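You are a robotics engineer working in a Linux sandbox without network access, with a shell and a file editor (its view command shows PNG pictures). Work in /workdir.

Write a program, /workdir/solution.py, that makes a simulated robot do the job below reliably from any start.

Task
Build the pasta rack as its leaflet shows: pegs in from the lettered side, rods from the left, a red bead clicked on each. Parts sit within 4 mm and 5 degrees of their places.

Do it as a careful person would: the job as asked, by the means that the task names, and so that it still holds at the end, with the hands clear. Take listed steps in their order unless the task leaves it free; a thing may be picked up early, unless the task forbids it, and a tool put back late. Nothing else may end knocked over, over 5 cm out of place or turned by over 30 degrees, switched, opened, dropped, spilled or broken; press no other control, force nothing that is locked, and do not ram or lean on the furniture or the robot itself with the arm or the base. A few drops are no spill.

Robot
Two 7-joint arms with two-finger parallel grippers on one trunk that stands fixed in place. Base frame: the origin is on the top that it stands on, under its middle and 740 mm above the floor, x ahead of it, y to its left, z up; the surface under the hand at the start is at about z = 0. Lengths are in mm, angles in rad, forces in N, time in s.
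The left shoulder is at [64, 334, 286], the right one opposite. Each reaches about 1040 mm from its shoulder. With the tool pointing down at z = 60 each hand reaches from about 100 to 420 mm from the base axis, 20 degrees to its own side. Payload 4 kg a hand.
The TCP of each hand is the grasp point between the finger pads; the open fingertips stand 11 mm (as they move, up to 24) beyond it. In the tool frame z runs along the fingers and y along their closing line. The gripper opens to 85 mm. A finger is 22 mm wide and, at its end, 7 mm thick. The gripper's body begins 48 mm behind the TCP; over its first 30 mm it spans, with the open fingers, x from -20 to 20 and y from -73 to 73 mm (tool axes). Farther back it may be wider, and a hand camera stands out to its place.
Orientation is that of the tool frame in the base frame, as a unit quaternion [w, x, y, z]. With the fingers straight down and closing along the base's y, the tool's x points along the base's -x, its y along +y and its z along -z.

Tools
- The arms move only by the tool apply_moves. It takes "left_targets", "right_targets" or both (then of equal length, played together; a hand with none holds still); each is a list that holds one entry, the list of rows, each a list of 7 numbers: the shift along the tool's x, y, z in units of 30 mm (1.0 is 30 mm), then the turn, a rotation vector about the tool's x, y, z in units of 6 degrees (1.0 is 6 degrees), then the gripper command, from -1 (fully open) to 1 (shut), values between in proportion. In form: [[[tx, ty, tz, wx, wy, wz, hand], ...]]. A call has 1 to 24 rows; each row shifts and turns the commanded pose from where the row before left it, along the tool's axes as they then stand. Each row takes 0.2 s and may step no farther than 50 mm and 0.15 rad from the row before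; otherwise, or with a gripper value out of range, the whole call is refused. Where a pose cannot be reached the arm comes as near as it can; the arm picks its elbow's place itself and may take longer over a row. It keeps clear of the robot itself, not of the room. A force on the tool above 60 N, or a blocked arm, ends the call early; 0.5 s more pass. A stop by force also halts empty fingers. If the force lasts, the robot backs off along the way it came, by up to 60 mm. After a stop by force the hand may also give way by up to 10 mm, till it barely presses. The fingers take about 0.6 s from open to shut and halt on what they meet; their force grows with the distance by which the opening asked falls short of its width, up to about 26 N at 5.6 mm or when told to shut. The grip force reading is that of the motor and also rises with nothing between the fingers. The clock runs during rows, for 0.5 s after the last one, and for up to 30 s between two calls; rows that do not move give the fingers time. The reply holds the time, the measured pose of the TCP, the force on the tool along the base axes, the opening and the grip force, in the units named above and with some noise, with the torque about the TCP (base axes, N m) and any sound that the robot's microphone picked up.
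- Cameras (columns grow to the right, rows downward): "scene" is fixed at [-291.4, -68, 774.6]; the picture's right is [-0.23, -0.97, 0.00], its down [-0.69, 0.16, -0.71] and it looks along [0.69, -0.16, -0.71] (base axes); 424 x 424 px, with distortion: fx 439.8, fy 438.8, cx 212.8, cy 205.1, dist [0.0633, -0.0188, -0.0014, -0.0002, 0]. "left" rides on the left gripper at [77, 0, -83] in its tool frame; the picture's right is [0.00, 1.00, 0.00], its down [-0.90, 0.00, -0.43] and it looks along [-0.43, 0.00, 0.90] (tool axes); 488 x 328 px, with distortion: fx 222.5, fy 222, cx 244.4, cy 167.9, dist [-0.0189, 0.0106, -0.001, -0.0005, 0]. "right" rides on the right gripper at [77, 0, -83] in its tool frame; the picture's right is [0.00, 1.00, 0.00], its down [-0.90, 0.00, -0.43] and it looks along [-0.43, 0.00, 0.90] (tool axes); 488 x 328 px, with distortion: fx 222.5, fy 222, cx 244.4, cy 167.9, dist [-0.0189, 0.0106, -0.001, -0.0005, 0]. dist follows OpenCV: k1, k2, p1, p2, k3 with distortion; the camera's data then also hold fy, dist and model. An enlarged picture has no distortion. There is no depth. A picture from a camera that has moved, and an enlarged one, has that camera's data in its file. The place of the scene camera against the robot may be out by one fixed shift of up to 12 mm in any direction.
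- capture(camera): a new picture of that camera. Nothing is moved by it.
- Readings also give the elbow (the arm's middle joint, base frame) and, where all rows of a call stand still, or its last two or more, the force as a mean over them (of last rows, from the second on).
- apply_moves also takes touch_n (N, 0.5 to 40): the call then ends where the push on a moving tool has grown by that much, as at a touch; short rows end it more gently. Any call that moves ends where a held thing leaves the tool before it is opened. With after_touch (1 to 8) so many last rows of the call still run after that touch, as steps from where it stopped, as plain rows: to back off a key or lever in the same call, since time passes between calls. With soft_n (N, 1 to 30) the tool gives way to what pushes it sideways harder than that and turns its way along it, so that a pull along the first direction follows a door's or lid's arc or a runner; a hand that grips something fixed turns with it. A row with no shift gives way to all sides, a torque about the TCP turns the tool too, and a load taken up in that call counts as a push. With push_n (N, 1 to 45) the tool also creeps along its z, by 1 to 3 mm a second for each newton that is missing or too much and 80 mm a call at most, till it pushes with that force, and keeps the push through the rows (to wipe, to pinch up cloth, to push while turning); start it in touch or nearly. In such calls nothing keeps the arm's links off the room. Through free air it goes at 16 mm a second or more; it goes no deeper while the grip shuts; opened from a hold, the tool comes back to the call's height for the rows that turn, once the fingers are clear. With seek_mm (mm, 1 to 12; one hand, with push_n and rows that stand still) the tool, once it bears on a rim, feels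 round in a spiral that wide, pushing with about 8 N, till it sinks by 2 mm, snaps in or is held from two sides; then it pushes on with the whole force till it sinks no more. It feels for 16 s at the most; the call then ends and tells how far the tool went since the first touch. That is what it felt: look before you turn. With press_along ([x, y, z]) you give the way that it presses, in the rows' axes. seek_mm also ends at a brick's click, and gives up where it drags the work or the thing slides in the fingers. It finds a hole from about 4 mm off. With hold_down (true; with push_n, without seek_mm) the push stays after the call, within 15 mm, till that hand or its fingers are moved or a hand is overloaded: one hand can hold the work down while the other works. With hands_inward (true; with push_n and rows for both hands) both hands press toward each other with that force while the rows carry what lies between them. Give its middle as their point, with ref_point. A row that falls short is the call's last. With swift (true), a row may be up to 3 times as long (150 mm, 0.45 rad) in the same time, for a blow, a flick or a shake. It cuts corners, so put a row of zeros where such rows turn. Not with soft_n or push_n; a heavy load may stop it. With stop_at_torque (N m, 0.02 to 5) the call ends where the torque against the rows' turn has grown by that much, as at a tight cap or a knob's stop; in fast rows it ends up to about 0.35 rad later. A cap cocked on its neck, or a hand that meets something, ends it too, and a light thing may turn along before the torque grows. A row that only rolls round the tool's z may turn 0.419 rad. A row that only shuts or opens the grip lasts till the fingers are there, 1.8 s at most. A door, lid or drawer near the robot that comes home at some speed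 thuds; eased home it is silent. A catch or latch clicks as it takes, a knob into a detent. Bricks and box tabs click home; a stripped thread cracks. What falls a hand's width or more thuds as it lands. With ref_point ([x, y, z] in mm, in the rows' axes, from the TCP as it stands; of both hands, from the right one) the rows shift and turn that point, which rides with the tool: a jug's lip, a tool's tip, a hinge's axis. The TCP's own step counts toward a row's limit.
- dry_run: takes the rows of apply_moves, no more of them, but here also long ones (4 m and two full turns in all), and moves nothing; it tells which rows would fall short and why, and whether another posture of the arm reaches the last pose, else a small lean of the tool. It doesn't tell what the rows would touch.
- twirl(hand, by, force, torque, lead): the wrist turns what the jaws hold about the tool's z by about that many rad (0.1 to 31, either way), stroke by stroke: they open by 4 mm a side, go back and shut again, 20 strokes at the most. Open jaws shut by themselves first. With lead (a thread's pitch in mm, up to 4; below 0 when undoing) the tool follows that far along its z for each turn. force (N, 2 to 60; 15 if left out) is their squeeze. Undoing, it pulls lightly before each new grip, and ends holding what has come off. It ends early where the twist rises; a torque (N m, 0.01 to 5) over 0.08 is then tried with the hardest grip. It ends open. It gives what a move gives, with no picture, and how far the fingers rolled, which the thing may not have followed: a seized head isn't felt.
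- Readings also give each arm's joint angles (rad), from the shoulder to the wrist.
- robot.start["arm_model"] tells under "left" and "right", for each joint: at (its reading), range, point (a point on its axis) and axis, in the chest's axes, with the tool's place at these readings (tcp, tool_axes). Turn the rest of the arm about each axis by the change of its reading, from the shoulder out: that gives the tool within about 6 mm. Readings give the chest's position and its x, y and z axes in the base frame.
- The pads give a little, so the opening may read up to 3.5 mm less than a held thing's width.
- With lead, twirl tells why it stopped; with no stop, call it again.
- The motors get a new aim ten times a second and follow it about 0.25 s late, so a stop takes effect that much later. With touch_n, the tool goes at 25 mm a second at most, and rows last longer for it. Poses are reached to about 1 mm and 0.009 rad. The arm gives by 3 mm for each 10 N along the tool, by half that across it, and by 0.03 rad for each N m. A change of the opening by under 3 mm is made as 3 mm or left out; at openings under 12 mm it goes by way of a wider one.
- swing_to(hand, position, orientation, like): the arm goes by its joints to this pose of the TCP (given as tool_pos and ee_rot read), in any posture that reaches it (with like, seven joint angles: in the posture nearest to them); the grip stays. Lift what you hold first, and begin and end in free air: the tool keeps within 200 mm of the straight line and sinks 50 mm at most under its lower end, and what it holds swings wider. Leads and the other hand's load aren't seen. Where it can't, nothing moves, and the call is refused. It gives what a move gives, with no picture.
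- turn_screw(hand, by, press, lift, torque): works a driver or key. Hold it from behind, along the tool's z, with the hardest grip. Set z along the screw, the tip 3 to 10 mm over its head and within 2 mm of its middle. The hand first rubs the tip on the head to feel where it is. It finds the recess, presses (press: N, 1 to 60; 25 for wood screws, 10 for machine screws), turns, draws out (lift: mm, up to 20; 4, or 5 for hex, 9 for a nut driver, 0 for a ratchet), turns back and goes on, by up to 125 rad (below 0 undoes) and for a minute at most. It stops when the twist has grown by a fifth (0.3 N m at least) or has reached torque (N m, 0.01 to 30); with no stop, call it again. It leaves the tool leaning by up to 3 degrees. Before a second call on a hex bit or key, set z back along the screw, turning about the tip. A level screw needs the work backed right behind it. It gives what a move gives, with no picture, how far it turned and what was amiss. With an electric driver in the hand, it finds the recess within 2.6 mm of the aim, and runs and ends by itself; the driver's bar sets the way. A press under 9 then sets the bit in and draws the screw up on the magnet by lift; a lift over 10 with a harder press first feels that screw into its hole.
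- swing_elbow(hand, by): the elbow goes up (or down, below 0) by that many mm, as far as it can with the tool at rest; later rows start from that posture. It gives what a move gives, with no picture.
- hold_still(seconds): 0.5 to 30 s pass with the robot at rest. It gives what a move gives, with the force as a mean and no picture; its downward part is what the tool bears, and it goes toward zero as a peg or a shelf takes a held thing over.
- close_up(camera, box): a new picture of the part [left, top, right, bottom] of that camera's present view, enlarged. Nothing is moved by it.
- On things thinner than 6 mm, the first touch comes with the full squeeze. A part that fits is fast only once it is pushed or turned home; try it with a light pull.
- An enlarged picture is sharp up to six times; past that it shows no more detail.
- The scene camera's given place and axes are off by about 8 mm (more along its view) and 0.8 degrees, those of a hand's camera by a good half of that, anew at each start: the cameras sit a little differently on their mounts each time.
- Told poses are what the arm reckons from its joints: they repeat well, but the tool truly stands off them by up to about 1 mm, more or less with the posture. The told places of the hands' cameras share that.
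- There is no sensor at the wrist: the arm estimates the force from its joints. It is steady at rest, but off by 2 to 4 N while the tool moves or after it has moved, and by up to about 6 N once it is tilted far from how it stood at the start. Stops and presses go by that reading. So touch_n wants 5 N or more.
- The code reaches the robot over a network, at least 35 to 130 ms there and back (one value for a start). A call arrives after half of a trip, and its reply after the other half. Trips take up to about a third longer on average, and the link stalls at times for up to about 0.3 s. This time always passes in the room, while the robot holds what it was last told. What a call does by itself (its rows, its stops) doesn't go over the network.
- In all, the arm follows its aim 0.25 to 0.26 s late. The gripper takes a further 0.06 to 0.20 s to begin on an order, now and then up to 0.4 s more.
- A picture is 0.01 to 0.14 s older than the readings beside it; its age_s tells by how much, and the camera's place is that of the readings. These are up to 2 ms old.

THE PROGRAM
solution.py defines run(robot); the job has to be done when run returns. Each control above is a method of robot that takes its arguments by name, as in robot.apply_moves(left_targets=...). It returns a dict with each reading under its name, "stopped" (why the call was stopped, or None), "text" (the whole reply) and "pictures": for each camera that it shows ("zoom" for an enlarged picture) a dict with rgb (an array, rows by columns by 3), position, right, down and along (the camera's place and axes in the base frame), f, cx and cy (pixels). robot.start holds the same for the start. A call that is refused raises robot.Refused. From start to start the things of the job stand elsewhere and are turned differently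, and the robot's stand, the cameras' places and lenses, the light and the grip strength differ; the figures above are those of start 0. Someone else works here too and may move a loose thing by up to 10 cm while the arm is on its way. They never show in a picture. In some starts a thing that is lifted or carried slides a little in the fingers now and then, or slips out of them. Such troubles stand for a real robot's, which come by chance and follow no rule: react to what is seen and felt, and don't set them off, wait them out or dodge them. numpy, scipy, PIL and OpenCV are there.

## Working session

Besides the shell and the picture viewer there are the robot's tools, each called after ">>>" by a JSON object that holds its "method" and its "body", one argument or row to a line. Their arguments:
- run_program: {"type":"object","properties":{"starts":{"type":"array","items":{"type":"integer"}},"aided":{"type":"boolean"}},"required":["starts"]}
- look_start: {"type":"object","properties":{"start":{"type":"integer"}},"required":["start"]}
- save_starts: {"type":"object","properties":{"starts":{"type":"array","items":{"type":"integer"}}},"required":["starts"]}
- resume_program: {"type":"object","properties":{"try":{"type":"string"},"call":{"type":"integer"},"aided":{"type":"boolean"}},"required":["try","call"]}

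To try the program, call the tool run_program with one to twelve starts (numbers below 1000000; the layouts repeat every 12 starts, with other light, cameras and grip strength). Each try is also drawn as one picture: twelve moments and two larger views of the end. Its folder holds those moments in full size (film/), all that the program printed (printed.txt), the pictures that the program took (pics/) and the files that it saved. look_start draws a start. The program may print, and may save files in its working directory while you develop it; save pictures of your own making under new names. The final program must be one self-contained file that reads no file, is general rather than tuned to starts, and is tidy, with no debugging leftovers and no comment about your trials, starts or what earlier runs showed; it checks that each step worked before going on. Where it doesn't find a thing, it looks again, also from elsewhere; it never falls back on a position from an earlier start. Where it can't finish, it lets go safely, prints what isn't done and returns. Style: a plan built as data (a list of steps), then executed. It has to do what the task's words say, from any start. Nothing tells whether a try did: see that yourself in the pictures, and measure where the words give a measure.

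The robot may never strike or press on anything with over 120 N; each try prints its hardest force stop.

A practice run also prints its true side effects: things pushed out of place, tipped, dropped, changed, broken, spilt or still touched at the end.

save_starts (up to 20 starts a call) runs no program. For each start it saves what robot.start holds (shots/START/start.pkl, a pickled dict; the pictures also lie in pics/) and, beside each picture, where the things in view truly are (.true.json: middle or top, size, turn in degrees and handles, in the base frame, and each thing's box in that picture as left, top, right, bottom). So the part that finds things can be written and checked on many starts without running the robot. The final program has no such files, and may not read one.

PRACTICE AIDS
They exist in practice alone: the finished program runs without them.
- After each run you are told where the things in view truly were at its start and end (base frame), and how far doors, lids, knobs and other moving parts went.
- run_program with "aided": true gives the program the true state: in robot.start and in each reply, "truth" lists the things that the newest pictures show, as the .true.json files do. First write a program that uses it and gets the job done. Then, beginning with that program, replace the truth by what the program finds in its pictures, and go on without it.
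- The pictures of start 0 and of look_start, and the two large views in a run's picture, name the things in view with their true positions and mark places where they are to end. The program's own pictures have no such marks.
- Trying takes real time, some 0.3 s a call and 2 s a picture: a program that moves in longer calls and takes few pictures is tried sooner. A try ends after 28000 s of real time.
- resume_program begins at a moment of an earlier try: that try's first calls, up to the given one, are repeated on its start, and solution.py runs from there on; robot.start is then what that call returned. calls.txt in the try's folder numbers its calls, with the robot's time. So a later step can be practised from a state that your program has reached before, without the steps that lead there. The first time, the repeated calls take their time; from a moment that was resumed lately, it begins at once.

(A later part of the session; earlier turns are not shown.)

```bash
cd /workdir; cat src/h_work.py
```

```text
# ------------------------------------------------------------------ handling the parts

ON_TABLE = (4, 4, 0, 0, 0, 3)
IN_HAND, SLID, SWUNG = (1.2, 0.5, 1.2, 0.5, 0.5, 0.5), (12, 0.5, 12, 0.5, 1, 0.5), (2, 0.5, 2, 0.5, 10, 0.5)
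SWINGS = [side * angle for angle in (3, 7, 12, 20, 30, 42, 55, 70, 90) for side in (-1, 1)]
RING = [(0, 0)] + [tuple(radius * circle(1)[k, :2]) for radius, every in ((7, 4), (15, 2)) for k in range(0, 20, every)]


class Worker:
    """Takes, measures, sets down and fits parts."""

    def __init__(self, rig):
        self.rig, self.planner = rig, Planner(rig)
        self.pinch, self.grasped, self.taken, self.in_hand, self.alarms = {}, {}, {}, None, []

    def screens(self, view, thing):
        """What may stand between a camera and a thing."""
        held = {entry[0]: (hand, entry[1]) for hand, entry in self.rig.load.items() if entry}
        screens = []
        for t in self.rig.things:
            T = self.rig.sighted(held[t][0]) @ held[t][1] if t in held else t.T
            if t is not thing and np.linalg.norm(T[:3, 3] - thing.T[:3, 3]) < 450 and t.kind in SHAPES:
                screens.append((t.shape, lambda T=T: view.of(T), 1.5 if t in held else -0.3))
        return screens

    def measure(self, view, thing, leeway=ON_TABLE, seat=None, pivot=np.zeros(3)):
        """Refines where a thing is from a picture, and tells whether it was seen there.

        A thing on the table slides about; one with a seat sways about a point of that.
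        """
        anchor, pivot = (thing.T, pose(thing.middle)) if seat is None else (seat, seat @ pose(pivot))
        start, screens = untwist(inv(pivot) @ thing.T @ inv(anchor) @ pivot), self.screens(view, thing)
        wide = np.maximum(leeway, (15, 15, 0, 0, 0, 5))
        guesses = [(0, Loose(anchor, leeway, pivot, start))]
        guesses += [(0.08, Loose(anchor, wide, pivot, start + (x, y, 0, 0, 0, 0))) for x, y in RING]
        loose, result = best_fit(lambda loose: [Sight(view, thing.shape, lambda: view.of(loose.T), screens)], guesses, 0.8)
        note("measure", thing.kind, Sight(view, thing.shape, lambda: view.of(loose.T), screens), loose, result)
        if result.good:
            thing.T = loose.T
        return result.good

    def measure_held(self, hand, close_view=None):
        """Refines how the hand holds its load, which may have slid or swung between the pads."""
        rig, pinch, H = self.rig, self.pinch[hand], self.grasped[hand]
        thing = rig.load[hand][0]
        thing.T = rig.sighted(hand) @ rig.load[hand][1]
        views = [close_view] if close_view else []

        def sights(loose):
            return [Sight(view, thing.shape, lambda view=view: view.of_held(loose.T), self.screens(view, thing)) for view in views]

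        if views:
            loose, result = best_fit(sights, [(0, Loose(H, IN_HAND, pinch))])
        if not views or result.weakest < 0.7 or loose.strain > 1:
            views.append(rig.look(hand, carry(thing.T, corners(thing.shape))))
            guesses = [(0, Loose(H, IN_HAND, pinch))] + [(0.04, Loose(H, SLID, pinch, (x, 0, z, 0, 0, 0))) for x, z in RING]
            guesses += [(0.04, Loose(H, SWUNG, pinch, (0, 0, 0, 0, angle, 0))) for angle in SWINGS]
            loose, result = best_fit(sights, guesses, 0.94)
        note("held", thing.kind, sights(loose)[-1], loose, result)
        if not result.good:
            raise Trouble("the %s can't be made out in the fingers" % thing.kind)
        rig.load[hand] = thing, loose.T
        if loose.leeway.max() > 9:
            self.grasped[hand] = loose.T
        return loose.leeway.max() < 9 and loose.strain < 2

    def mind_ground(self, hand, place, radius=130):
        """Looks for anything unknown on the table round a place, and marks it as an obstacle."""
        rig, view = self.rig, self.rig.look(hand)
        points = np.array([(*(place[:2] + step), 8) for step in itertools.product(np.arange(-radius, radius, 4), repeat=2)])
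        points = points[np.all([points @ normal < offset - 25 for normal, offset in rig.edges], 0)]
        seen, held = carry(inv(view.camera), points), {entry[0]: rig.sighted(h) @ entry[1] for h, entry in rig.load.items() if entry}
        boxes = [box for t in rig.things for box in placed_boxes(t.shape, held.get(t, t.T), 25 if t.kind == "leaflet" else 9)]
        odd = view.inside(view.pixels(seen), 5) & (sample(off_colour(view.rgb), view.pixels(seen))[:, 0] > 0.7)
        odd = points[odd & ~view.hides(seen, 4) & ~behind_boxes(view.camera[:3, 3], points, boxes)]
        for alarm in self.alarms:
            odd = odd[~behind_boxes(alarm.T[:3, 3] + 1e5 * Z, odd, boxes_of([alarm]))]
        note("ground", (len(odd), odd.mean(0).round() if len(odd) else ""))
        if len(odd) > 12:
            shape = Shape()
            for cell in np.unique(np.round(odd[:, :2] / 30) * 30, axis=0):
                shape.bulk((*cell, 22), (40, 40, 44))
            self.alarms.append(Thing("unknown", pose(), shape))
            rig.things.append(self.alarms[-1])
            raise Trouble("something unknown lies in the hand's way")

    def close(self, hand, thing, grasp):
        """Shuts the fingers on a thing, which centres it between them."""
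        held = inv(self.rig.sighted(hand)) @ thing.T
        pinch = shift(z=tip_reach(grasp.width) - 9)
        off = untwist(inv(pinch) @ held @ grasp.G @ pinch)
        held = pinch @ twist(off * (1, 0, 1, 0, 1, 0)) @ inv(pinch) @ inv(grasp.G)
        opening = self.rig.grip(hand, 0)
        note("grip", self.rig, hand)
        if abs(opening - grasp.width) > 4:
            raise Trouble("the fingers did not get hold of the %s" % thing.kind)
        self.rig.load[hand], self.pinch[hand], self.grasped[hand] = (thing, held), pinch, held

    def take(self, thing, way, T, grasp):
        rig, hand = self.rig, way.hand
        thing.T, self.taken[hand], self.in_hand = T, (0, way, T, grasp), thing
        rig.grip(hand, grasp.width + GAPE)
        rig.travel(way)
        rig.call("hold_still", seconds=0.5)
        view = rig.look(hand, carry(thing.T, corners(thing.shape)))
        if not self.measure(view, thing):
            raise Trouble("the %s is not where it was" % thing.kind)
        self.mind_ground(hand, (thing.T @ grasp.G)[:3, 3])
        at = rig.trimmed(hand, thing.T @ grasp.G)
        back = unit(way.poses[0][:3, 3] - way.poses[1][:3, 3])
        rig.slide(hand, moved(at, 45 * back), step=20)
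        if rig.slide(hand, at, step=5, touch_n=12):
            rig.slide(hand, moved(at, 60 * back))
            raise Trouble("the fingers met something on their way to the %s" % thing.kind)
        self.close(hand, thing, grasp)
        rig.slide(hand, moved(at, 12 * Z), step=6)
        rig.slide(hand, moved(at, 70 * Z), step=15)
        note("lifted", rig, hand)
        self.measure_held(hand)

    def release(self, hand, opening, back):
        rig = self.rig
        thing, H = rig.load[hand]
        thing.T = rig.sighted(hand) @ H
        rig.grip(hand, opening)
        rig.load[hand] = None
        rig.slide(hand, moved(rig.aim[hand], back), step=12)

    def put(self, hand, spot, grasp):
        """Sets the hand's load down; if that has slid so far that the fingers would touch first, as it was taken."""
        rig = self.rig
        thing, H = rig.load[hand]
        way = (self.planner.put_way(hand, thing, spot, grasp._replace(G=inv(H)), rig.things)
               or self.planner.put_way(hand, thing, spot, grasp, rig.things))
        if not way:
            raise Trouble("no way to set the %s down" % thing.kind)
        rig.travel(way)
        self.mind_ground(hand, Thing(thing.kind, spot).middle, 180)
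        if not rig.slide(hand, moved(way.poses[1], 8 * Z), step=5, touch_n=10):
            rig.slide(hand, moved(way.poses[1], -0.5 * Z), step=2, touch_n=8)
        note("put", rig, hand)
        self.release(hand, grasp.width + GAPE, 70 * Z)
        thing.T = spot
        if not self.measure(rig.look(hand, carry(thing.T, corners(thing.shape))), thing):
            raise Trouble("the %s has not stayed where it was put" % thing.kind)
        self.in_hand = None

    def move(self, thing, detour):
        pick, T, grasp, spot = detour
        note("move", (thing.kind, pick.hand, grasp.tilt, thing.middle.round(), Thing(thing.kind, spot).middle.round()))
        self.take(thing, pick, T, grasp)
        self.put(pick.hand, spot, grasp)

    def withdraw(self, hand):
        """Takes a hand a little way out from among the things, by the clearest of a few straight moves."""
        rig, now = self.rig, self.rig.tool(hand)
        space = rig.space(hand, load=rig.load[hand], partner=rig.body(other(hand)))
        ways = [moved(now, 60 * unit(up * Z - back * now[:3, 2])) for up, back in ((1, 0), (1, 1), (0, 1))]
        room = [space.tool_clearance([glide(now, T, share) for share in (0.15, 0.3, 0.6, 1)]).clip(None, 20).sum() for T in ways]
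        if space.tool_clearance([now])[0] < 20:
            rig.slide(hand, ways[np.argmax(room)], step=5, touch_n=15)
```

```bash
cd /workdir; cat src/i_survey.py
```

```text
# ------------------------------------------------------------------ surveying the table

STOCK = ({"leaflet": 1}, {"foot": 1}, {"rod": 5}, {"rest": 1}, {"bar": 2, "post": 2}, {"bead": 5}, {"peg": 2})
SURE, LIKELY, BACK = 1.25, 0.85, 480.0


def slab(height):
    """Stands for whatever may be on the table, as long as that isn't known."""
    return Thing("slab", pose(), Shape().bulk((1190, 0, height / 2), (2000, 4000, height)))


def unlike(views):
    """A rating of camera poses that is the worse the more they are turned like those of the views."""
    return lambda axes, along: sum(5 * np.exp((axes * view.camera[:3, :3]).sum((1, 2)) - 3) for view in views) + 0 * along[:, 0]


class Surveyor:
    """Looks round, finds the things on the table and learns how the cameras sit."""

    def __init__(self, rig):
        self.rig, self.sights, self.foot_places = rig, [], []

    @property
    def known(self):
        return [thing for thing in self.rig.things if thing.kind in SHAPES]

    def missing(self, kinds):
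        counts = {kind: count - sum(thing.kind == kind for thing in self.rig.things) for kind, count in kinds.items()}
        return {kind: count for kind, count in counts.items() if count > 0}

    def bound(self, views, doubt):
        """Takes all sides of the table but the robot's own for walls, which can't be where the arms are."""
        rig, sides = self.rig, table_sides(views)
        balls = np.vstack([rig.body(hand) for hand in HANDS] + [arm.column for arm in rig.arms.values()])
        rig.edges = sides
        rig.walls = [(normal, max(offset - doubt, (balls[:, :3] @ normal + balls[:, 3]).max() + 14)) for normal, offset in sides[1:]]
        rig.walls.append((-X, BACK))

    def peer(self, points, distances, hands=HANDS, **options):
        """A view of the points from the free hand that is best placed for it, or None."""
        rig = self.rig
        for hand in sorted(hands, key=lambda hand: np.linalg.norm(points.mean(0) - rig.arms[hand].shoulder - 200 * X)):
            try:
                if hand not in rig.busy and rig.watch(hand, points, distances, **options):
                    return rig.look(hand, points if len(points) > 1 else None, 40)
            except Trouble as trouble:
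                note("peer %s" % trouble, rig, hand)
        return None

    def look_round(self, views, wanted=True, rough=()):
        """Adds views from above till the wanted plots on the table have each shown in two of them."""
        rig, tried, tall = self.rig, np.zeros(PLOTS.shape[:2], bool), screening(self.known)
        near = np.min([np.linalg.norm(PLOTS - arm.shoulder[:2], axis=-1) for arm in rig.arms.values()], 0)
        wanted = wanted & (near > 70) & (near < 900) & (np.linalg.norm(PLOTS + (20, 0), axis=-1) > 85)
        for thing in self.known:
            wanted &= ~section(thing, 10, PLOTS)
        cover = sum(np.minimum(regard(view, 10, tall)[1], 0.5) for view in views)
        for _ in range(16):
            table = np.all([PLOTS @ normal[:2] < offset - 20 for normal, offset in rig.edges], 0)
            lack = np.clip(0.85 - cover, 0, 1) * (wanted & table & ~tried)
            lack = cv2.GaussianBlur(lack * (1 + 0.2 * rig.random.random(lack.shape)), (0, 0), 7) * (lack > 0)
            if lack.max() < 0.1:
                break
            spot = PLOTS[np.unravel_index(lack.argmax(), lack.shape)]
            tried |= np.linalg.norm(PLOTS - spot, axis=-1) < 110
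            view = self.peer(np.array([(*spot, 10)]), (470, 560), slopes=(89, 75, 62), dislike=lambda axes, along: 6 + 6 * along[:, 2])
            if view:
                views.append(view)
                cover = cover + np.minimum(regard(view, 10, tall)[1], 0.5)
                if rough:
                    self.bound(views + rough, 30)

    def pick_out(self, kinds, views):
        """The things of these kinds, so many of each, that fit the views best and lie clear of each other; with their marks."""
        found = [entry for kind, count in kinds.items() for entry in candidates(kind, count, views, self.known, self.rig.edges)]
        chosen = {}
        for mark, thing, score, result in sorted(found, key=lambda entry: -entry[0]):
            wanted = sum(t.kind == thing.kind for t in chosen) < kinds[thing.kind]
            if wanted and mark > LIKELY and all(overlap(thing, t) < 6 for t in [*chosen, *self.known]):
                note("cand", thing, mark, score, (result, mark > SURE))
                chosen[thing] = mark
        return chosen

    def look_over(self, thing, views, dislike=lambda axes, along: 0, **options):
        """Adds a close view of a thing, from another side than in the close views so far."""
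        earlier = unlike([view for view in views if view.subject is not None and np.linalg.norm(view.subject - thing.middle) < 30
                          and view.hand in options.get("hands", HANDS)])
        view = self.peer(carry(thing.T, corners(thing.shape)), (280, 350, 440), **options,
                         dislike=lambda axes, along: earlier(axes, along) + dislike(axes, along))
        if view:
            view.subject = thing.middle
            views.append(view)
        return view

    def orient(self, thing, views):
        """Settles which way round a thing lies, by its holes or letters; tells whether the views leave no doubt."""
        poses = thing.T, thing.T @ TELLS[thing.kind].flip
        normals = np.array([T[:3, :3] @ unit(np.cross(a, b)) for T in poses for _, a, b in TELLS[thing.kind].patches])
        for looks_left in (3, 2, 1, 0):
            marks = [[mark for view in views for mark in darkness(view, thing, T, self.known)] for T in poses]
            note("orient " + thing.kind, [np.round(m, 2) for m in marks])
            lead = np.subtract(*(np.median(found) - TELLS[thing.kind].level if found else 0 for found in marks))
            if abs(lead) > 0.12 or not looks_left:
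                break
            view = self.look_over(thing, views, lambda axes, along: 6 + 6 * (along @ normals.T).min(1), slopes=(35, 50, 70, 89))
            if view:
                loose = Loose(thing.T, ON_TABLE, pose(thing.middle))
                if fit(sights_of(thing, loose, [view], self.known), [loose]).good:
                    poses = loose.T, loose.T @ TELLS[thing.kind].flip
        thing.T = poses[int(lead < 0)]
        return abs(lead) > 0.12

    def take_stock(self, views, groups=STOCK):
        """Adds what is missing to the known things, as far as the views and some closer ones show it; tells whether that was all."""
        for kinds in groups:
            for looks_left in (2, 1, 0):
                found = self.pick_out(self.missing(kinds), views)
                sure = [thing for thing, mark in found.items() if mark > (SURE if looks_left else SURE - 0.15)]
                self.rig.things += sure
                for thing in sure:
                    if thing.kind in TELLS:
                        self.orient(thing, views)
                if not looks_left or not [thing for thing in found if thing not in sure and self.look_over(thing, views, slopes=(60, 75, 89))]:
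                    break
        return not any(self.missing(kinds) for kinds in groups)

    def views_of(self, thing):
        """Views of a thing, one after another: from where the hands are, and then from elsewhere."""
        rig, points, views = self.rig, carry(thing.T, corners(thing.shape)), []
        for hand in sorted(HANDS, key=lambda hand: np.linalg.norm(rig.eye(hand) - thing.middle)):
            shows = rig.would_see(hand, carry(inv(rig.tool(hand)), points), rig.opening(hand), rig.load[hand])
            if shows.mean() > 0.45 and np.linalg.norm(rig.eye(hand) - thing.middle) < 480:
                yield rig.look(hand, points, 25)
        while len(views) < 3 and self.look_over(thing, views, slopes=(35, 50, 65, 80)):
            yield views[-1]

    def recount(self, place, loose):
        """Looks afresh, round a place and then ever wider, for what is missing and what of the loose things has moved."""
        views = []
        for radius in (170, 450, 3000):
            self.look_round(views, np.linalg.norm(PLOTS - place[:2], axis=-1) < radius)
            for thing in [thing for thing in loose if thing in self.rig.things]:
                at = Loose(thing.T, ON_TABLE, pose(thing.middle))
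                sights = [sight for sight in sights_of(thing, at, best_views(views, thing, 3), self.known) if len(sight.outline()[0]) > 40]
                result = sights and fit(sights, [at])
                if sights and result.count >= 20 and not result.good:
                    note("gone " + thing.kind, (thing.middle, result))
                    self.rig.things.remove(thing)
            if self.take_stock(views):
                break

    def calibrate(self, foot, views):
        """Fits the cameras' mounts and the foot's place to the views together, and takes more till the mounts are known."""
        rig, loose = self.rig, Loose(foot.T, (15, 15, 0.3, 0.1, 0.1, 4))
        self.foot_places.append(loose)
        looses = [*self.foot_places, *rig.mounts.values()]

        def adjust(more, reaches):
            self.sights += [sight for sight in sights_of(foot, loose, more, self.known) if len(sight.outline()[0]) > 100]
            if self.sights:
                fit(self.sights, looses, reaches)
                result = fit(self.sights, looses + [sight.view.slack for sight in self.sights], (1.5, 1))
                foot.T = loose.T
                note("calibrated", foot, self.sights, rig.mounts, result)

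        adjust(views, (14, 10, 7, 5, 3, 2))
        for hand in sorted(HANDS, key=lambda hand: np.linalg.norm(rig.arms[hand].shoulder - foot.middle)):
            for _ in range(4):
                if (rig.mounts[hand].doubt < (0.5, 0.5, 0.5, 0.1, 0.1, 0.1)).all() or not self.look_over(foot, views, hands=(hand,)):
                    break
                adjust(views[-1:], np.geomspace(max(3 * rig.mounts[hand].doubt.max(), 3), 2, 4))

    def survey(self):
        """The first look at the table, with all that is on it still unknown."""
        rig = self.rig
        first = [rig.view(picture, camera) for camera, picture in rig.robot.start["pictures"].items()]
        views, scene = [view for view in first if view.hand], [view for view in first if not view.hand]
        self.bound(first, 30)
        rig.play({hand: rig.rows(hand, [moved(rig.aim[hand], max(350 - rig.aim[hand][2, 3], 0) * Z)], 30, 4) for hand in HANDS})
        rig.things = [slab(275)]
        self.look_round(views, rough=scene)
        self.bound(views + scene, 5)
        for kinds in STOCK[:2]:
            rig.things += self.pick_out(kinds, views)
        if self.missing({**STOCK[0], **STOCK[1]}):
            raise Trouble("the foot or the leaflet is not to be seen")
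        _, leaflet, foot = rig.things
        rig.things = [slab(70), leaflet, foot]
        self.calibrate(foot, views)
        self.orient(foot, views)
        rig.things.remove(leaflet)
        rig.things += self.pick_out(STOCK[0], views) or [leaflet]
        if not self.take_stock(views):
            self.look_round(views)
            self.take_stock(views)
        rig.things = self.known
```

```bash
cd /workdir; cat src/j_fit.py
```

```text
# ------------------------------------------------------------------ fitting the parts

NUDGES = ((0, 0), (0, 0), (1.5, 0), (-1.5, 0), (0, 1.5), (0, -1.5))
FOOT_STAYS = (2, 2, 0, 0, 0, 1)
POST_SWAYS = (0.5, 0.5, 0.5, 0.8, 0.8, 1)
BAR_SWAYS = (3, 3, 0.8, 0.7, 0.7, 1.2)
SEATED = {"post": (0.5, 0.5, 1.5, 0.8, 0.8, 1), "peg": (0.8, 0.8, 2, 1, 1, 0), "bar": BAR_SWAYS,
          "rod": (1, 1, 3, 0.6, 1.2, 0), "bead": (1, 1, 2, 1, 1, 0)}
ROD_SAG = 1.8
ROD_STRAYS = (3, 3, 3, 0.5, 1.2, 0.5)


class Fitter:
    """Brings a held part into its seat on the rack."""

    def __init__(self, worker):
        self.worker, self.rig, self.planner = worker, worker.rig, worker.planner
        self.rack = {}
        self.seats = {step.name: step.seat for step in FITTINGS}

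    def seat(self, step):
        """Where a part belongs, going by where its mates were last seen."""
        mates = [self.rack[name].T for name in step.mates]
        nominal = self.rack["foot"].T @ step.seat
        if step.kind == "bar":
            return mates[0] @ shift(z=POST_LENGTH - BAR_SINK)
        if step.kind in ("rod", "bead"):
            left, right = (self.hole(step, side + " cross bar")[:3, 3] for side in HANDS)
            hole, x = (left, -SOCKET_X) if step.kind == "rod" else (right, SOCKET_X)
            return facing(hole, right - left, nominal[:3, 0]) @ shift(z=step.seat[0, 3] - x + BAR_SIDE)
        return nominal

    def goal(self, step, hand, short=0.0):
        """The tool's pose that holds the part so far short of its seat."""
        return self.seat(step) @ pose(-step.way * short) @ inv(self.rig.load[hand][1])

    def short(self, step, hand):
        """How far the held part is from its seat, along its way in."""
        return -(inv(self.seat(step)) @ self.rig.sighted(hand) @ self.rig.load[hand][1])[:3, 3] @ step.way

    def approach(self, step, hand, grasp):
        rig = self.rig
        grasp = grasp._replace(G=inv(rig.load[hand][1]))
        way = self.planner.fit_way(step, hand, grasp, self.seat(step), rig.things, list(self.rack.values()), rig.fixed(hand))
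        if not way:
            raise Trouble("no way to the seat of the %s" % step.name)
        rig.travel(way)
        if step.kind == "peg":
            self.worker.mind_ground(hand, way.poses[0][:3, 3])
        return way

    def eye_socket(self, step, hand):
        """Holds the part before its socket and measures both."""
        rig, foot = self.rig, self.rack["foot"]
        rig.slide(hand, self.goal(step, hand, step.depth + STANDOFF[step.kind]), step=10)
        view = rig.look(hand, carry(foot.T, [(step.seat[0, 3] + x, y, z) for x in (-30, 30) for y in (-50, 35) for z in (18, 80)]))
        if not self.worker.measure(view, foot, FOOT_STAYS):
            raise Trouble("the foot is not where it was")
        self.worker.measure_held(hand, view)

    def eye_post(self, step, hand):
        """Holds the bar beside the top of its post and measures both."""
        rig, post = self.rig, self.rack[step.mates[0]]
        top = post.T @ shift(z=POST_LENGTH)
        marks = carry(top, [(x, y, z) for x in (-12, 12) for y in (-18, 18) for z in (0, -30)])
        above = self.goal(step, hand, step.depth + 15)
        beside = [moved(above, top[:3, :2] @ (x * np.sign(step.seat[0, 3]), y)) for x in (48, 62) for y in range(-90, 91, 15)]
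        rig.slide(hand, max(beside, key=lambda T: rig.would_see(hand, carry(inv(T), marks), rig.opening(hand), rig.load[hand]).sum()
                            - apart(T, above)[0] / 200), step=15)
        view = rig.look(hand, marks, 20)
        if not self.worker.measure(view, post, POST_SWAYS, self.rack["foot"].T @ self.seats[step.mates[0]]):
            raise Trouble("the %s is not where it was" % step.mates[0])
        self.worker.measure_held(hand)
        rig.slide(hand, self.goal(step, hand, step.depth + 12), step=12)

    def before(self, step, hand, short, nudge=(0, 0)):
        """Brings the part's leading end exactly into line, so far short of its seat."""
        rig = self.rig
        lead = carry(rig.load[hand][1], {"peg": PEG_SHANK, "rod": ROD_SHAFT}.get(step.kind, 0) * Z)
        return rig.settle(hand, moved(self.goal(step, hand, short), self.seat(step)[:3, :2] @ nudge), lead)

    def sink(self, step, hand, trail):
        """Lowers a post or bar gently into its seat, and starts afresh where it meets the rim."""
        rig, eye = self.rig, self.eye_socket if step.kind == "post" else self.eye_post
        for nudge in NUDGES:
            eye(step, hand)
            way = self.seat(step)[:3, :3] @ step.way
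            start = self.before(step, hand, step.depth + 3, nudge)
            for touch in (9, 14):
                rig.slide(hand, moved(start, way * (step.depth + 7)), step=3, touch_n=touch)
                short = self.short(step, hand)
                note("sink %.1f" % short, rig, hand)
                if short < 2:
                    return
                if short > step.depth - 4:
                    break
            rig.slide(hand, moved(start, -way * 9), step=6)
        raise Trouble("the %s does not go in" % step.name)

    def track(self, hand):
        foot = self.rack["foot"]
        return self.see_foot(self.rig.look(hand, carry(foot.T, corners(foot.shape)), 40))

    def see_foot(self, view):
        """Measures the foot in a view; what stands on it is taken to have moved with it."""
        foot = self.rack["foot"]
        was = foot.T
        seen = self.worker.measure(view, foot, FOOT_STAYS)
        for name, part in self.rack.items():
            followed = foot.T @ inv(was) @ part.T
            strays = [np.linalg.norm(T[:3, 3] - (foot.T @ self.seats.get(name, pose()))[:3, 3]) for T in (followed, part.T)]
            part.T = followed if part is not foot and strays[0] < strays[1] + 1 else part.T
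        return seen

    def hole(self, step, name):
        return self.rack[name].T @ shift(-BAR_SIDE, step.seat[1, 3], BAR_HOLE_Z)

    def eye_bar(self, hand, name, more=np.zeros((0, 3))):
        """Measures a cross bar in a picture that also shows some more points."""
        bar = self.rack[name]
        view = self.rig.look(hand, np.vstack([carry(bar.T, corners(bar.shape)), more]), 25)
        if not self.worker.measure(view, bar, BAR_SWAYS, self.rack["foot"].T @ self.seats[name], BAR_HOLE_Z * Z):
            raise Trouble("the %s is not where it was" % name)
        return view

    def mouth(self, step):
        """How far a peg or rod is from its seat when its tip reaches the hole."""
        if step.kind == "peg":
            return step.depth
        return ROD_SHAFT - (inv(self.seat(step)) @ self.hole(step, step.mates[0]))[2, 3]

    def eye_hole(self, step, hand):
        """Measures what the held peg or rod is to go into."""
        if step.kind == "rod":
            return self.eye_bar(hand, step.mates[0], carry(self.seat(step), [(0, 0, ROD_SHAFT - self.mouth(step) - 50)]))
        if not self.track(hand):
            raise Trouble("the foot is not where it was")

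    def eye_rod(self, step, hand, own, avoid):
        """Measures the held rod against its bar, in the hand's own view and from aside with the other hand's camera."""
        rig, helper, name = self.rig, other(hand), step.mates[0]
        bar, hole, (rod, H) = self.rack[name], self.hole(step, name), rig.load[hand]
        rod.T = rig.sighted(hand) @ H
        marks = np.vstack([carry(rod.T, [(0, 0, ROD_SHAFT), (0, 0, ROD_SHAFT - 35)]), carry(bar.T, [(0, y, BAR_HEIGHT) for y in (-105, 105)])])

        def dislike(axes, along):
            x, y, z = (along @ hole[:3, :3]).T
            return 3 * abs(abs(y) - 0.75) + abs(x) + 100 * ((x < -0.55) | (abs(y) < 0.45))

        if not rig.watch(helper, marks, (240, 300), slopes=(30, 40, 55), avoid=avoid, dislike=dislike):
            return
        aside = rig.look(helper, np.vstack([carry(bar.T, corners(bar.shape)), marks]), 25)
        aside.slack = Loose(pose(), (3, 3, 3, 0.3, 0.3, 0.3))
        sight = Sight(aside, bar.shape, lambda: aside.of(bar.T), self.worker.screens(aside, bar))
        matched, tool = fit([sight], [aside.slack]), rig.sighted(hand)
        note("aside", "bar", sight, aside.slack, matched)

        def sights(loose):
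            return [Sight(view, rod.shape, lambda view=view: view.of(tool @ loose.T), self.worker.screens(view, rod)) for view in (own, aside)]

        held, result = best_fit(sights, [(0.02 * abs(pitch), Loose(H, ROD_STRAYS, self.worker.pinch[hand], (0, 0, 0, 0, pitch, 0)))
                                         for pitch in (0, -1.5, 1.5, -3, 3)], 0.8)
        note("own", "rod", sights(held)[0], held, result); note("aside", "rod", sights(held)[1], held, result)
        note("tip shift", carry(inv(hole) @ tool @ held.T, ROD_SHAFT * Z) - carry(inv(hole) @ tool @ H, ROD_SHAFT * Z))
        if matched.good and result.good:
            rig.load[hand], self.worker.grasped[hand] = (rod, held.T), held.T

    def advance(self, step, hand, start):
        """Pushes a peg or rod in from 3 mm before its hole, and tells whether it went in or pushed the rack along."""
        way, stride, inside = self.seat(step)[:3, 2], 15, -3
        for _ in range(7):
            start = moved(start, stride * way)
            self.rig.slide(hand, start, step=4, touch_n=10)
            note("pushed", self.rig, hand)
            self.eye_hole(step, hand)
            short = self.short(step, hand)
            note("inside", np.array([inside + stride, self.mouth(step) - short, short]))
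            if self.mouth(step) - short < inside + stride - 6.5:
                return False
            if short < 1.5 or stride < 8:
                return short < 4
            stride, inside = min(short, 42), self.mouth(step) - short
        return False

    def thread(self, step, hand, trail):
        """Feeds a peg or rod into its hole. The rack is too light for the arm to feel a miss, so the camera watches."""
        rig = self.rig
        for attempt, nudge in enumerate(NUDGES):
            if step.action == "thread" or attempt:
                self.track(hand)
            rig.slide(hand, rig.trimmed(hand, self.goal(step, hand, self.mouth(step) + STANDOFF[step.kind])), step=6, touch_n=10)
            view = self.eye_hole(step, hand)
            as_taken = self.worker.measure_held(hand, view)
            if step.kind == "rod" and (attempt == 1 or not as_taken):
                self.eye_rod(step, hand, view, rig.body(hand, trail[::2]))
            start = self.before(step, hand, self.mouth(step) + 3, nudge)
            if self.advance(step, hand, start):
                return
            rig.slide(hand, moved(start, -9 * self.seat(step)[:3, 2]), step=4)
            self.eye_hole(step, hand)
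        raise Trouble("%s does not go into the %s" % (step.name, step.mates[0]))

    def hang(self, step):
        """Reckons with a half threaded rod's hanging askew in the left bar, and gives the pose of the hole's middle."""
        rod, middle = self.rack[step.name], self.seat(step._replace(seat=self.seats[step.name])) @ shift(z=BAR_SIDE)
        rod.T = middle @ turn(Y, ROD_SAG) @ shift(z=(inv(middle) @ rod.T)[2, 3])
        return middle

    def regrip(self, step):
        """Grips a half threaded rod beyond the left bar."""
        rig, rod = self.rig, self.rack[step.name]
        middle = self.hang(step)
        found = self.planner.feeding(rod, self.seat(step), rig.things)
        if not found:
            raise Trouble("no way to feed %s home" % step.name)
        way, grasp = found
        hand = way.hand
        rig.grip(hand, grasp.width + GAPE)
        rig.travel(way)
        rig.call("hold_still", seconds=0.5)
        view = rig.look(hand, carry(rod.T, [(0, 0, ROD_SHAFT + 10), (0, 0, ROD_SHAFT - 100)]), 25)
        if not self.worker.measure(view, rod, (0, 1, 2, 1, 0, 0), rod.T, carry(inv(rod.T), middle[:3, 3])):
            raise Trouble("%s is not where it was" % step.name)
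        at = rig.trimmed(hand, rod.T @ grasp.G)
        rig.slide(hand, moved(at, 25 * Z), step=15)
        if rig.slide(hand, at, step=5, touch_n=10):
            rig.slide(hand, moved(at, 55 * Z))
            raise Trouble("the fingers met something on their way to %s" % step.name)
        self.worker.close(hand, rod, grasp)
        return way, grasp

    def back(self, step, helper, avoid):
        """Sets the helper's shut fingertips against the rod's head, far enough to take up the left post's play."""
        rig, rod, feed = self.rig, self.rack[step.mates[0]], step._replace(kind="rod", seat=self.seats[step.mates[0]])
        way = self.planner.pressing(helper, rod.T @ shift(z=-ROD_HEAD), rig.things, avoid)
        if not way:
            raise Trouble("no way to hold %s against its bead" % step.mates[0])
        G = inv(rod.T) @ way.poses[1]
        rig.grip(helper, 0)
        rig.travel(way)
        rig.call("hold_still", seconds=0.5)
        self.eye_bar(helper, "left cross bar")
        rod.T = self.seat(feed)
        rod.T = rod.T @ shift(z=max((inv(rod.T) @ self.rack["foot"].T @ feed.seat)[2, 3] + 3, 0.5))
        rig.slide(helper, rig.trimmed(helper, rod.T @ shift(z=-15) @ G), step=10)
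        rig.slide(helper, rig.trimmed(helper, rod.T @ G), step=3, touch_n=8)
        note("backed", rig, helper)
        self.eye_bar(helper, "left cross bar")

    def press(self, step, hand):
        """Presses a bead that sits on its rod's tip till it snaps, while the other hand holds its ground; tells whether it did."""
        rig, helper, along = self.rig, other(hand), self.seat(step)[:3, 2]
        ground = rig.tool(helper)[:3, 3]
        for _ in range(14):
            if "snap" in rig.heard or rig.force(hand) @ along > 45 or self.short(step, hand) < -9:
                break
            yielded = np.clip((ground - rig.tool(helper)[:3, 3]) @ along, -1.2, 1.2)
            rig.play({h: rig.rows(h, [moved(rig.aim[h], along * (sign * 1.5 + yielded))], 5, 2) for h, sign in ((hand, -1), (helper, 1))})
            note("press %.1f" % self.short(step, hand), rig, hand); note("   other", rig, helper)
        snapped = "snap" in rig.heard
        rig.play({h: rig.rows(h, [moved(rig.aim[h], along * (along @ (rig.tool(h) - rig.aim[h])[:3, 3]))], 5, 3) for h in HANDS})
        note("eased %.1f" % self.short(step, hand), rig, hand)
        return snapped

    def click(self, step, hand, trail):
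        """Sets a bead on its rod's tip and presses it home against the other hand's fingertips."""
        rig, helper, rod = self.rig, other(hand), self.rack[step.mates[0]]
        self.track(hand)
        self.back(step, helper, rig.body(hand, trail[::2]))
        try:
            for nudge in NUDGES:
                rig.slide(hand, self.goal(step, hand, step.depth + STANDOFF["bead"]), step=10)
                self.worker.measure_held(hand, self.eye_bar(hand, "right cross bar"))
                clear = carry(inv(self.seat(step)) @ rod.T, ROD_SHAFT * Z)[2] + 5
                start, rig.heard = self.before(step, hand, clear, nudge), ""
                rig.slide(hand, moved(start, (2 - clear) * self.seat(step)[:3, 2]), step=2, touch_n=6)
                note("set %.1f of %.1f" % (self.short(step, hand), clear - 5), rig, hand)
                if self.short(step, hand) < clear - 11.5 and self.press(step, hand):
                    return
            raise Trouble("%s does not click home" % step.name)
        finally:
            rig.slide(helper, moved(rig.aim[helper], -35 * rod.T[:3, 2]), step=12)

    def see_part(self, step, view):
        """Measures a fitted part in a view, and tells whether it shows in its seat."""
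        part, seat, pivot = self.rack[step.name], self.seat(step), np.zeros(3)
        if step.kind == "bar":
            seat, pivot = self.rack["foot"].T @ step.seat, BAR_HOLE_Z * Z
        if step.kind == "rod" and step.action == "thread":
            pivot = (inv(seat) @ self.hang(step))[:3, 3]
        seen = self.worker.measure(view, part, SEATED[step.kind], seat, pivot)
        note("seated " + step.name, (seen, untwist(inv(self.seat(step)) @ part.T), untwist(inv(self.rack["foot"].T @ step.seat) @ part.T)))
        if seen and step.kind in ("peg", "bead") or step.action == "feed":
            part.T = seat @ shift(z=np.clip((inv(seat) @ part.T)[2, 3], -2, 2))
        return seen

    def back_out(self, step, hand):
        """Draws a held part clear of its seat, if it is in it."""
        rig = self.rig
        seat, short = self.seat(step), self.short(step, hand)
        inside = (self.mouth(step) if step.kind == "rod" else step.depth) + 25 - short
        if inside > 0 and np.linalg.norm(carry(inv(seat) @ rig.sighted(hand) @ rig.load[hand][1], np.zeros(3))[:2]) < 15:
            rig.slide(hand, moved(rig.aim[hand], -inside * seat[:3, :3] @ step.way), step=4, touch_n=15)
```

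```bash
cd /workdir; cat src/k_build.py; cat src/c_fit.py
```

```text
# ------------------------------------------------------------------ carrying out the plan

ATTEMPTS = 8


class Builder:
    """Carries out the steps; each action raises Trouble unless it has seen that it worked."""

    def __init__(self, robot):
        self.rig = Rig(robot)
        self.surveyor, self.worker = Surveyor(self.rig), Worker(self.rig)
        self.fitter, self.planner = Fitter(self.worker), self.worker.planner
        self.rack, self.done, self.place = self.fitter.rack, [], None

    def loose(self, *kinds):
        return [thing for thing in self.rig.things if thing.kind in kinds and thing not in self.rack.values()]

    def to_do(self):
        return [step for step in PLAN if not any(step is past for past in self.done)]

    def keep_clear(self):
        return [] if self.place is None else [site(self.place, 60)]

    # the actions

    def survey(self, step):
        self.surveyor.survey()

    def stand(self, step):
        """Clears a place at which the arms can do all steps, and stands the foot there."""
        if not self.loose("foot") or any(self.surveyor.missing(kinds) for kinds in STOCK):
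            raise Trouble("not all parts are to be found")
        foot = self.loose("foot")[0]
        rehearsal = Rehearsal(self.planner, foot)
        if self.place is None:
            self.place = rehearsal.best_place()
        if self.place is None:
            raise Trouble("there is no place at which the rack can be built")
        for part, detour in itertools.islice(iter(lambda: rehearsal.clearing(self.place), None), 15):
            self.worker.move(part, detour)
        far, angle = apart(foot.T, self.place)
        if far > 10 or angle > 2:
            ways = rehearsal.ways_to_move(self.place, self.planner.picks(foot, self.rig.things, 12))
            if not ways or len(rehearsal.uncovered(self.place)) < len(rehearsal.parts):
                self.place = None
                raise Trouble("the foot can't be brought to its place")
            self.worker.move(foot, (*min(ways, key=lambda way: way[0])[1:], self.place))
            self.surveyor.calibrate(foot, [])
        self.rack["foot"] = foot

    def fetch(self, step):
        """Takes a part so that it can go straight to its seat; where none lies handy, first shifts one, or its neighbour."""
        rig, planner, target, rack = self.rig, self.planner, self.fitter.seat(step), list(self.rack.values())
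        for _ in range(4):
            parts = self.loose(step.kind)
            if not parts:
                raise Trouble("no %s is to be found" % step.kind)
            found = [(*way, part) for part in parts for way in [planner.direct(step, target, part, rig.things, rack)] if way]
            if found:
                _, pick, T, grasp, part = min(found, key=lambda entry: entry[0])
                note("fetch " + step.name, (pick.hand, grasp.tilt, grasp.G[:3, 3].round(), part.middle.round()))
                self.worker.take(part, pick, T, grasp)
                return pick.hand, grasp
            neighbours = sorted(self.loose(*STANDOFF), key=lambda t: -overlap(t, parts[0]) + 30 * rig.random.random())[:4]
            detours = itertools.chain(((part, planner.staging(step, target, part, rig.things, rack, self.keep_clear())) for part in parts),
                                      ((part, planner.detour(part, self.keep_clear() + [Thing(part.kind, part.T)])) for part in neighbours[1:] + neighbours[:1]))
            part, detour = next((entry for entry in detours if entry[1]), (None, None))
            if not detour:
                break
            self.worker.move(part, detour)
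        raise Trouble("no %s can be brought to its seat" % step.kind)

    def fit_part(self, step, insert):
        """Brings a part before its seat, has it inserted, lets go of it and looks whether it stays."""
        rig = self.rig
        if step.action == "feed":
            way, grasp = self.fitter.regrip(step)
        else:
            hand, grasp = self.fetch(step)
            way = self.fitter.approach(step, hand, grasp)
        rig.busy = {way.hand}
        insert(step, way.hand, way.trail)
        rig.busy, self.rack[step.name], self.worker.in_hand = set(), rig.load[way.hand][0], None
        self.done.append(step)
        if step.kind == "rod":
            self.worker.release(way.hand, grasp.width + GAPE, 55 * Z)
        else:
            self.worker.release(way.hand, grasp.width + GAPE / 2, -45 * rig.aim[way.hand][:3, 2])
        self.inspect([step])

    def sink(self, step):
        self.fit_part(step, self.fitter.sink)

    def thread(self, step):
        self.fit_part(step, self.fitter.thread)

    feed = thread

    def click(self, step):
        self.fit_part(step, self.fitter.click)

    def inspect(self, steps):
        """Looks whether the parts of these steps are in their seats; one that isn't counts as lost, and its steps as not done."""
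        for step in steps:
            if not any(self.fitter.see_part(step, view) for view in self.surveyor.views_of(self.rack[step.name])):
                self.worker.in_hand = self.rack.pop(step.name)
                self.done = [past for past in self.done if past.name != step.name]
                raise Trouble("%s is not in its seat" % step.name)

    def check(self, step=None):
        """Looks the whole rack over, as far as it is built."""
        if not any(self.fitter.see_foot(view) for view in self.surveyor.views_of(self.rack["foot"])):
            raise Trouble("the foot is not where it was")
        self.inspect({past.name: past for past in self.done if past.seat is not None}.values())

    # mending

    def unload(self, hand, step):
        """Frees a hand of its load: a half threaded rod stays in its bar, anything else goes back on the table."""
        rig, (part, H) = self.rig, self.rig.load[hand]
        part.T = rig.sighted(hand) @ H
        if rig.opening(hand) < 3:
            rig.load[hand] = None
        elif part in self.rack.values():
            self.worker.release(hand, rig.opening(hand) + GAPE, 55 * Z)
        else:
            if step.seat is not None and part.kind == step.kind:
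                self.fitter.back_out(step, hand)
            detour = self.planner.detour(part, [] if part.kind == "foot" else self.keep_clear(), picks=[self.worker.taken[hand]])
            if not detour:
                raise Trouble("there is no place for the %s" % part.kind)
            self.worker.put(hand, detour[3], detour[2])

    def let_go(self, step):
        rig = self.rig
        rig.busy = set()
        for hand in HANDS:
            if rig.load[hand]:
                self.unload(hand, step)
            elif 3 < rig.opening(hand) < 70 and rig.asked[hand] == 0:
                rig.grip(hand, rig.opening(hand) + GAPE)
            self.worker.withdraw(hand)

    def recover(self, step):
        """After a trouble: frees the hands, and finds out anew where the parts are."""
        rig = self.rig
        self.let_go(step)
        if self.done:
            lost = [thing for thing in rig.things if thing is self.worker.in_hand or thing.kind == "unknown"]
            rig.things, self.worker.in_hand = [thing for thing in rig.things if thing not in lost], None
            if lost or any(self.surveyor.missing(kinds) for kinds in STOCK):
                self.surveyor.recount(lost[-1].middle if lost else 340 * X, self.loose("foot", *STANDOFF))
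        if "foot" in self.rack:
            self.check()

    def build(self):
        """Goes through the plan, mending what goes wrong, till all is done or a step has failed too often."""
        failures, shaken = Counter(), False
        while self.to_do() and max(failures.values(), default=0) < ATTEMPTS:
            step = self.to_do()[0]
            try:
                if shaken:
                    self.recover(last)
                shaken, last = False, step
                step = self.to_do()[0]
                note("STEP %s %s" % (step.name, step.action), self.rig.reading["clock"])
                getattr(self, step.action)(step)
                if step.seat is None:
                    self.done.append(step)
            except (Trouble, self.rig.robot.Refused) as trouble:
                print("%s: %s" % (step.name, trouble)); note("TROUBLE", str(trouble))
                failures[step.name] += 1
                shaken = True

    def finish(self):
        """Lets go of everything, takes the hands clear and tells what is left undone."""
        left = self.to_do()
        tasks = [lambda: self.let_go(left[0] if left else PLAN[-1])] + [lambda hand=hand: self.rig.park(hand) for hand in HANDS if self.done]
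        for task in itertools.islice(tasks, 9):
            try:
                task()
            except (Trouble, self.rig.robot.Refused) as trouble:
                print("clearing the hands: %s" % trouble)
                tasks.append(task)
        print("Not done: " + ", ".join(dict.fromkeys(step.name for step in left)) if left else "The rack is built.")


def run(robot):
    builder = Builder(robot)
    builder.build()
    builder.finish()


# ------------------------------------------------------------------ pictures and edge fitting

class Loose:
    """A pose that a fit may adjust, each of its six freedoms by about its leeway.

    The freedoms are along and about the axes of the pivot, a pose given like T itself.
    """

    def __init__(self, T, leeway, pivot=None, start=(0, 0, 0, 0, 0, 0)):
        self.pivot = T if pivot is None else pivot
        self.rest, self.leeway, self.d = inv(self.pivot) @ T, np.array(leeway, float), np.array(start, float)
        self.doubt = self.leeway.copy()

    @property
    def T(self):
        return self.pivot @ twist(self.d) @ self.rest

    @property
    def strain(self):
        return ((self.d / np.maximum(self.leeway, 1e-6)) ** 2).sum()


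class View:
    """One picture, with where its camera stood and what the robot hid in it."""

    def __init__(self, picture, mount, hand=None, lens=None, opening=0.0, balls=NO_BALLS):
        self.rgb = np.asarray(picture["rgb"])
        self.height, self.width = self.rgb.shape[:2]
        axes = np.column_stack([picture["right"], picture["down"], picture["along"]])
        self.told = pose(picture["position"], Rotation.from_matrix(axes).as_matrix())
        self.f = np.array([picture["f"], picture.get("fy", picture["f"])], float)
        self.centre = np.array([picture["cx"], picture["cy"]], float) - 0.5
        self.dist = picture.get("dist")
        self.mount, self.hand, self.lens, self.opening, self.balls = mount, hand, lens, opening, balls
        self.slack = Loose(np.eye(4), (0.3, 0.3, 0.3, 0.06, 0.06, 0.06))
        self.subject, self.blurred = None, {}

    @property
    def camera(self):
        return self.told @ self.mount.T @ self.slack.T

    @property
    def tool(self):
        """The pose of the tool that bears this camera."""
        return self.told @ inv(self.lens)

    def of(self, T):
        return inv(self.camera) @ T

    def of_held(self, T):
        return inv(self.lens @ self.mount.T) @ T

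    def hides(self, seen, margin=1.5):
        """Which points, given in the camera's frame, lie behind a part of the robot."""
        hidden = behind_balls(self.camera[:3, 3], carry(self.camera, seen), self.balls)
        if self.hand:
            camera = self.lens @ self.mount.T
            hidden |= behind_boxes(camera[:3, 3], carry(camera, seen), finger_boxes(self.opening), margin)
        return hidden

    def pixels(self, q):
        """Pixels of points given in the camera's frame; far outside for what is out of sight."""
        depth = np.maximum(q[..., 2:], 1e-3)
        xy = q[..., :2] / depth
        r2 = (xy ** 2).sum(-1, keepdims=True)
        if self.dist is not None:
            k1, k2, p1, p2 = self.dist[:4]
            x, y = xy[..., :1], xy[..., 1:]
            xy = xy * (1 + k1 * r2 + k2 * r2 ** 2) + np.concatenate(
                [2 * p1 * x * y + p2 * (r2 + 2 * x * x), 2 * p2 * x * y + p1 * (r2 + 2 * y * y)], -1)
        return np.where(r2 < 2.5, xy * self.f + self.centre, -1e4)

    def project(self, points):
        return self.pixels(carry(inv(self.camera), points))

    def inside(self, uv, border=2):
        return ((uv >= border) & (uv <= np.array([self.width, self.height]) - 1 - border)).all(-1)


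def sample(image, uv):
    uv = np.asarray(uv, np.float32)
    flat = uv.reshape(-1, 2)
    rows = -(-len(flat) // 1000)
    padded = np.zeros((max(rows, 1) * 1000, 2), np.float32)
    padded[:len(flat)] = flat
    out = cv2.remap(image, padded.reshape(-1, 1000, 2), None, cv2.INTER_LINEAR, borderMode=cv2.BORDER_REPLICATE)
    return out.reshape((-1,) + image.shape[2:])[:len(flat)].reshape(uv.shape[:-1] + image.shape[2:])


def behind_box(eye, points, centre, half):
    """Whether the sight line from the eye to each point passes through an upright box."""
    ray = points - eye
    ray = np.where(np.abs(ray) < 1e-9, 1e-9, ray)
    a, b = (centre - half - eye) / ray, (centre + half - eye) / ray
    enter, leave = np.minimum(a, b).max(-1), np.maximum(a, b).min(-1)
    return (enter < leave) & (enter < 1) & (leave > 0)


def behind_boxes(eye, points, boxes, margin=0.0):
    """Whether the sight line from the eye to each point passes through one of the placed boxes."""
    hidden = np.zeros(len(points), bool)
    for frame, half, *_ in boxes:
        hidden |= behind_box(carry(frame, eye), carry(frame, points), 0, half + margin)
    return hidden


def behind_balls(eye, points, balls):
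    """Whether the sight line from the eye to each point passes through one of the balls."""
    centres, length = balls[:, :3] - eye, np.linalg.norm(points - eye, axis=1, keepdims=True)
    along = (points - eye) / length @ centres.T
    return (((centres ** 2).sum(1) - along ** 2 < balls[:, 3] ** 2) & (along > 0) & (along < length)).any(1)


class Sight:
    """A shape in a view; place() gives its pose in that camera's frame."""

    def __init__(self, view, shape, place, screens=()):
        self.view, self.shape, self.place, self.screens = view, shape, place, screens

    def outline(self):
        """The points of the shape's edges that should show, with their tangents and edge numbers."""
        T = self.place()
        points, tangents, edge = self.shape.outline(inv(T)[:3, 3])
        seen = carry(T, points)
        keep = self.view.inside(self.view.pixels(seen), 4) & ~self.view.hides(seen)
        for shape, place, margin in self.screens:
            back = inv(place())
            for centre, half in shape.boxes:
                keep &= ~behind_box(back[:3, 3], carry(back, seen), centre, half + margin)
        return points[keep], tangents[keep], edge[keep]

    def profiles(self, reach):
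        """Edge strength across each outline point, out to reach mm on both sides.

        A cylinder's sides are referred to its axis, as its apparent width says little about its distance.
        """
        rim, tangents, edge = self.outline()
        points = np.where(((edge < 0) & (tangents[:, 2] > 0.999))[:, None], rim * Z, rim)
        T, view = self.place(), self.view
        uv, anchor = view.pixels(carry(T, rim)), view.pixels(carry(T, points))
        along = view.pixels(carry(T, points + tangents * 0.1)) - anchor
        along /= np.linalg.norm(along, axis=1, keepdims=True) + 1e-9
        normal = along[:, ::-1] * (1, -1)
        scale = view.f[0] / np.median(carry(T, points)[:, 2]) if len(points) else 1.0
        span = max(reach * scale, 2.5)
        step = max(0.5, round(span / 7.5) / 4)
        offsets = np.arange(-np.ceil(span / step), np.ceil(span / step) + 1) * step
        if step not in view.blurred:
            view.blurred[step] = cv2.GaussianBlur(view.rgb.astype(np.float32), (0, 0), max(0.8, step))
        image = view.blurred[step]
        line = uv[:, None] + offsets[:, None] * normal[:, None]
        gap = max(0.75, step) * normal[:, None]
        sides = [sum(sample(image, line + side * gap + k * along[:, None]) for k in (-2, 0, 2)) / 3
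                 for side in (-1, 1)]
        change = (sides[1] - sides[0]) / (np.maximum(sides[0], sides[1]).mean(-1, keepdims=True) + 25)
        grey = change.mean(-1)
        strength = np.sqrt(grey ** 2 + 4 * ((change - grey[..., None]) ** 2).mean(-1))
        steep = np.linalg.norm(sides[1] - sides[0], axis=-1)
        strength[~view.inside(line)] = 0
        return points, edge, anchor, normal, offsets, strength, steep, scale

    def match(self, reach):
        """Pairs each outline point with the likeliest edge in the picture."""
        points, edge, uv, normal, offsets, strength, steep, self.scale = self.profiles(reach)
        peak = np.zeros_like(strength)
        peak[:, 1:-1] = (steep[:, 1:-1] >= steep[:, :-2]) & (steep[:, 1:-1] > steep[:, 2:])
        worth = np.sqrt(np.minimum(strength, 0.25))
        shared = np.zeros_like(worth)
        for number in np.unique(edge):
            rows = edge == number
            shared[rows] = cv2.blur(worth[rows], (3, 9))
        score = peak * (strength > 0.02) * worth * shared * np.exp(-0.8 * (offsets / offsets[-1]) ** 2)
        best = np.clip(score.argmax(1), 1, len(offsets) - 2)
        rows = np.arange(len(points))
        found = score[rows, best] > 0
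        a, b, c = (steep[rows, best + k] for k in (-1, 0, 1))
        fine = np.clip(0.5 * (a - c) / np.minimum(a - 2 * b + c, -1e-6), -0.5, 0.5)
        offset = offsets[best] + fine * (offsets[1] - offsets[0])
        self.points, self.normal, self.target = points, normal, uv + offset[:, None] * normal
        self.trust = np.minimum(strength[rows, best] / 0.1, 1.0) * found

    def errors(self):
        return ((self.view.pixels(carry(self.place(), self.points)) - self.target) * self.normal).sum(1)


class Fit(namedtuple("Fit", "support weakest count")):
    @property
    def good(self):
        return self.support > 0.55 and self.weakest > 0.17 and self.count >= 20


def fit(sights, looses, reaches=(6, 4, 2.5, 1.5, 1, 0.7)):
    """Adjusts the loose poses till the shapes' edges lie on the pictures' edges.

    Tells what share of the edges was met: in all, and among those that bear on the worst freedom.
    """
    free = [(loose, k) for loose in looses for k in range(6) if loose.leeway[k] > 0]
    leeway = np.array([loose.leeway[k] for loose, k in free])
    for reach in reaches:
        for sight in sights:
            sight.match(reach)
        scale = np.concatenate([np.full(len(s.points), s.scale) for s in sights])
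        trust = np.concatenate([s.trust for s in sights])
        noise = 1.5 + 0.6 * scale
        errors = np.concatenate([s.errors() for s in sights])
        slopes = np.zeros((len(errors), len(free)))
        for column, (loose, k) in enumerate(free):
            loose.d[k] += 0.01
            slopes[:, column] = (np.concatenate([s.errors() for s in sights]) - errors) / 0.01
            loose.d[k] -= 0.01
        slopes[np.abs(slopes) > 1e3] = 0
        now = np.array([loose.d[k] for loose, k in free])
        step = np.zeros(len(free))
        for share, pull in ((1.0, 0.1), (0.6, 0.1), (0.4, 0.1), (0.3, 0.1), (0.25, 0.1), (0.25, 1.0)):
            width = np.maximum(share * reach * scale, 0.6 + 0.1 * scale)
            weight = trust / noise ** 2 / (1 + ((errors + slopes @ step) / width) ** 2) ** 2
            hessian = slopes.T @ (slopes * weight[:, None]) + np.diag(pull / leeway ** 2)
            step = -np.linalg.solve(hessian, slopes.T @ (weight * errors) + pull * now / leeway ** 2)
        for (loose, k), change, doubt in zip(free, step, np.sqrt(np.diag(np.linalg.inv(hessian)))):
            loose.d[k] += change
            loose.doubt[k] = doubt
    met = np.minimum(2 * trust, 1) / (1 + ((errors + slopes @ step) / (0.8 + 0.6 * scale)) ** 4)
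    slopes, blind = slopes / noise[:, None], np.eye(len(free)) / 1.5 ** 2
    shares = np.linalg.eigvals(np.linalg.solve(slopes.T @ slopes + blind, slopes.T @ (slopes * met[:, None]) + blind))
    return Fit(met.sum() / max(len(met), 1), shares.real.min(), len(met))


def best_fit(sights, guesses, enough=0.9):
    """Fits from one guess after another, till one is good enough, and gives the best.

    A guess is a handicap and a loose pose; sights(loose) gives the sights that depend on it.
    """
    best = -np.inf, None, None
    for handicap, loose in guesses:
        result = fit(sights(loose), [loose])
        score = (result.support + result.weakest) / 2 - handicap - 0.01 * loose.strain
        if score > best[0]:
            best = score, loose, result
        if score > enough:
            break
    return best[1:]
```

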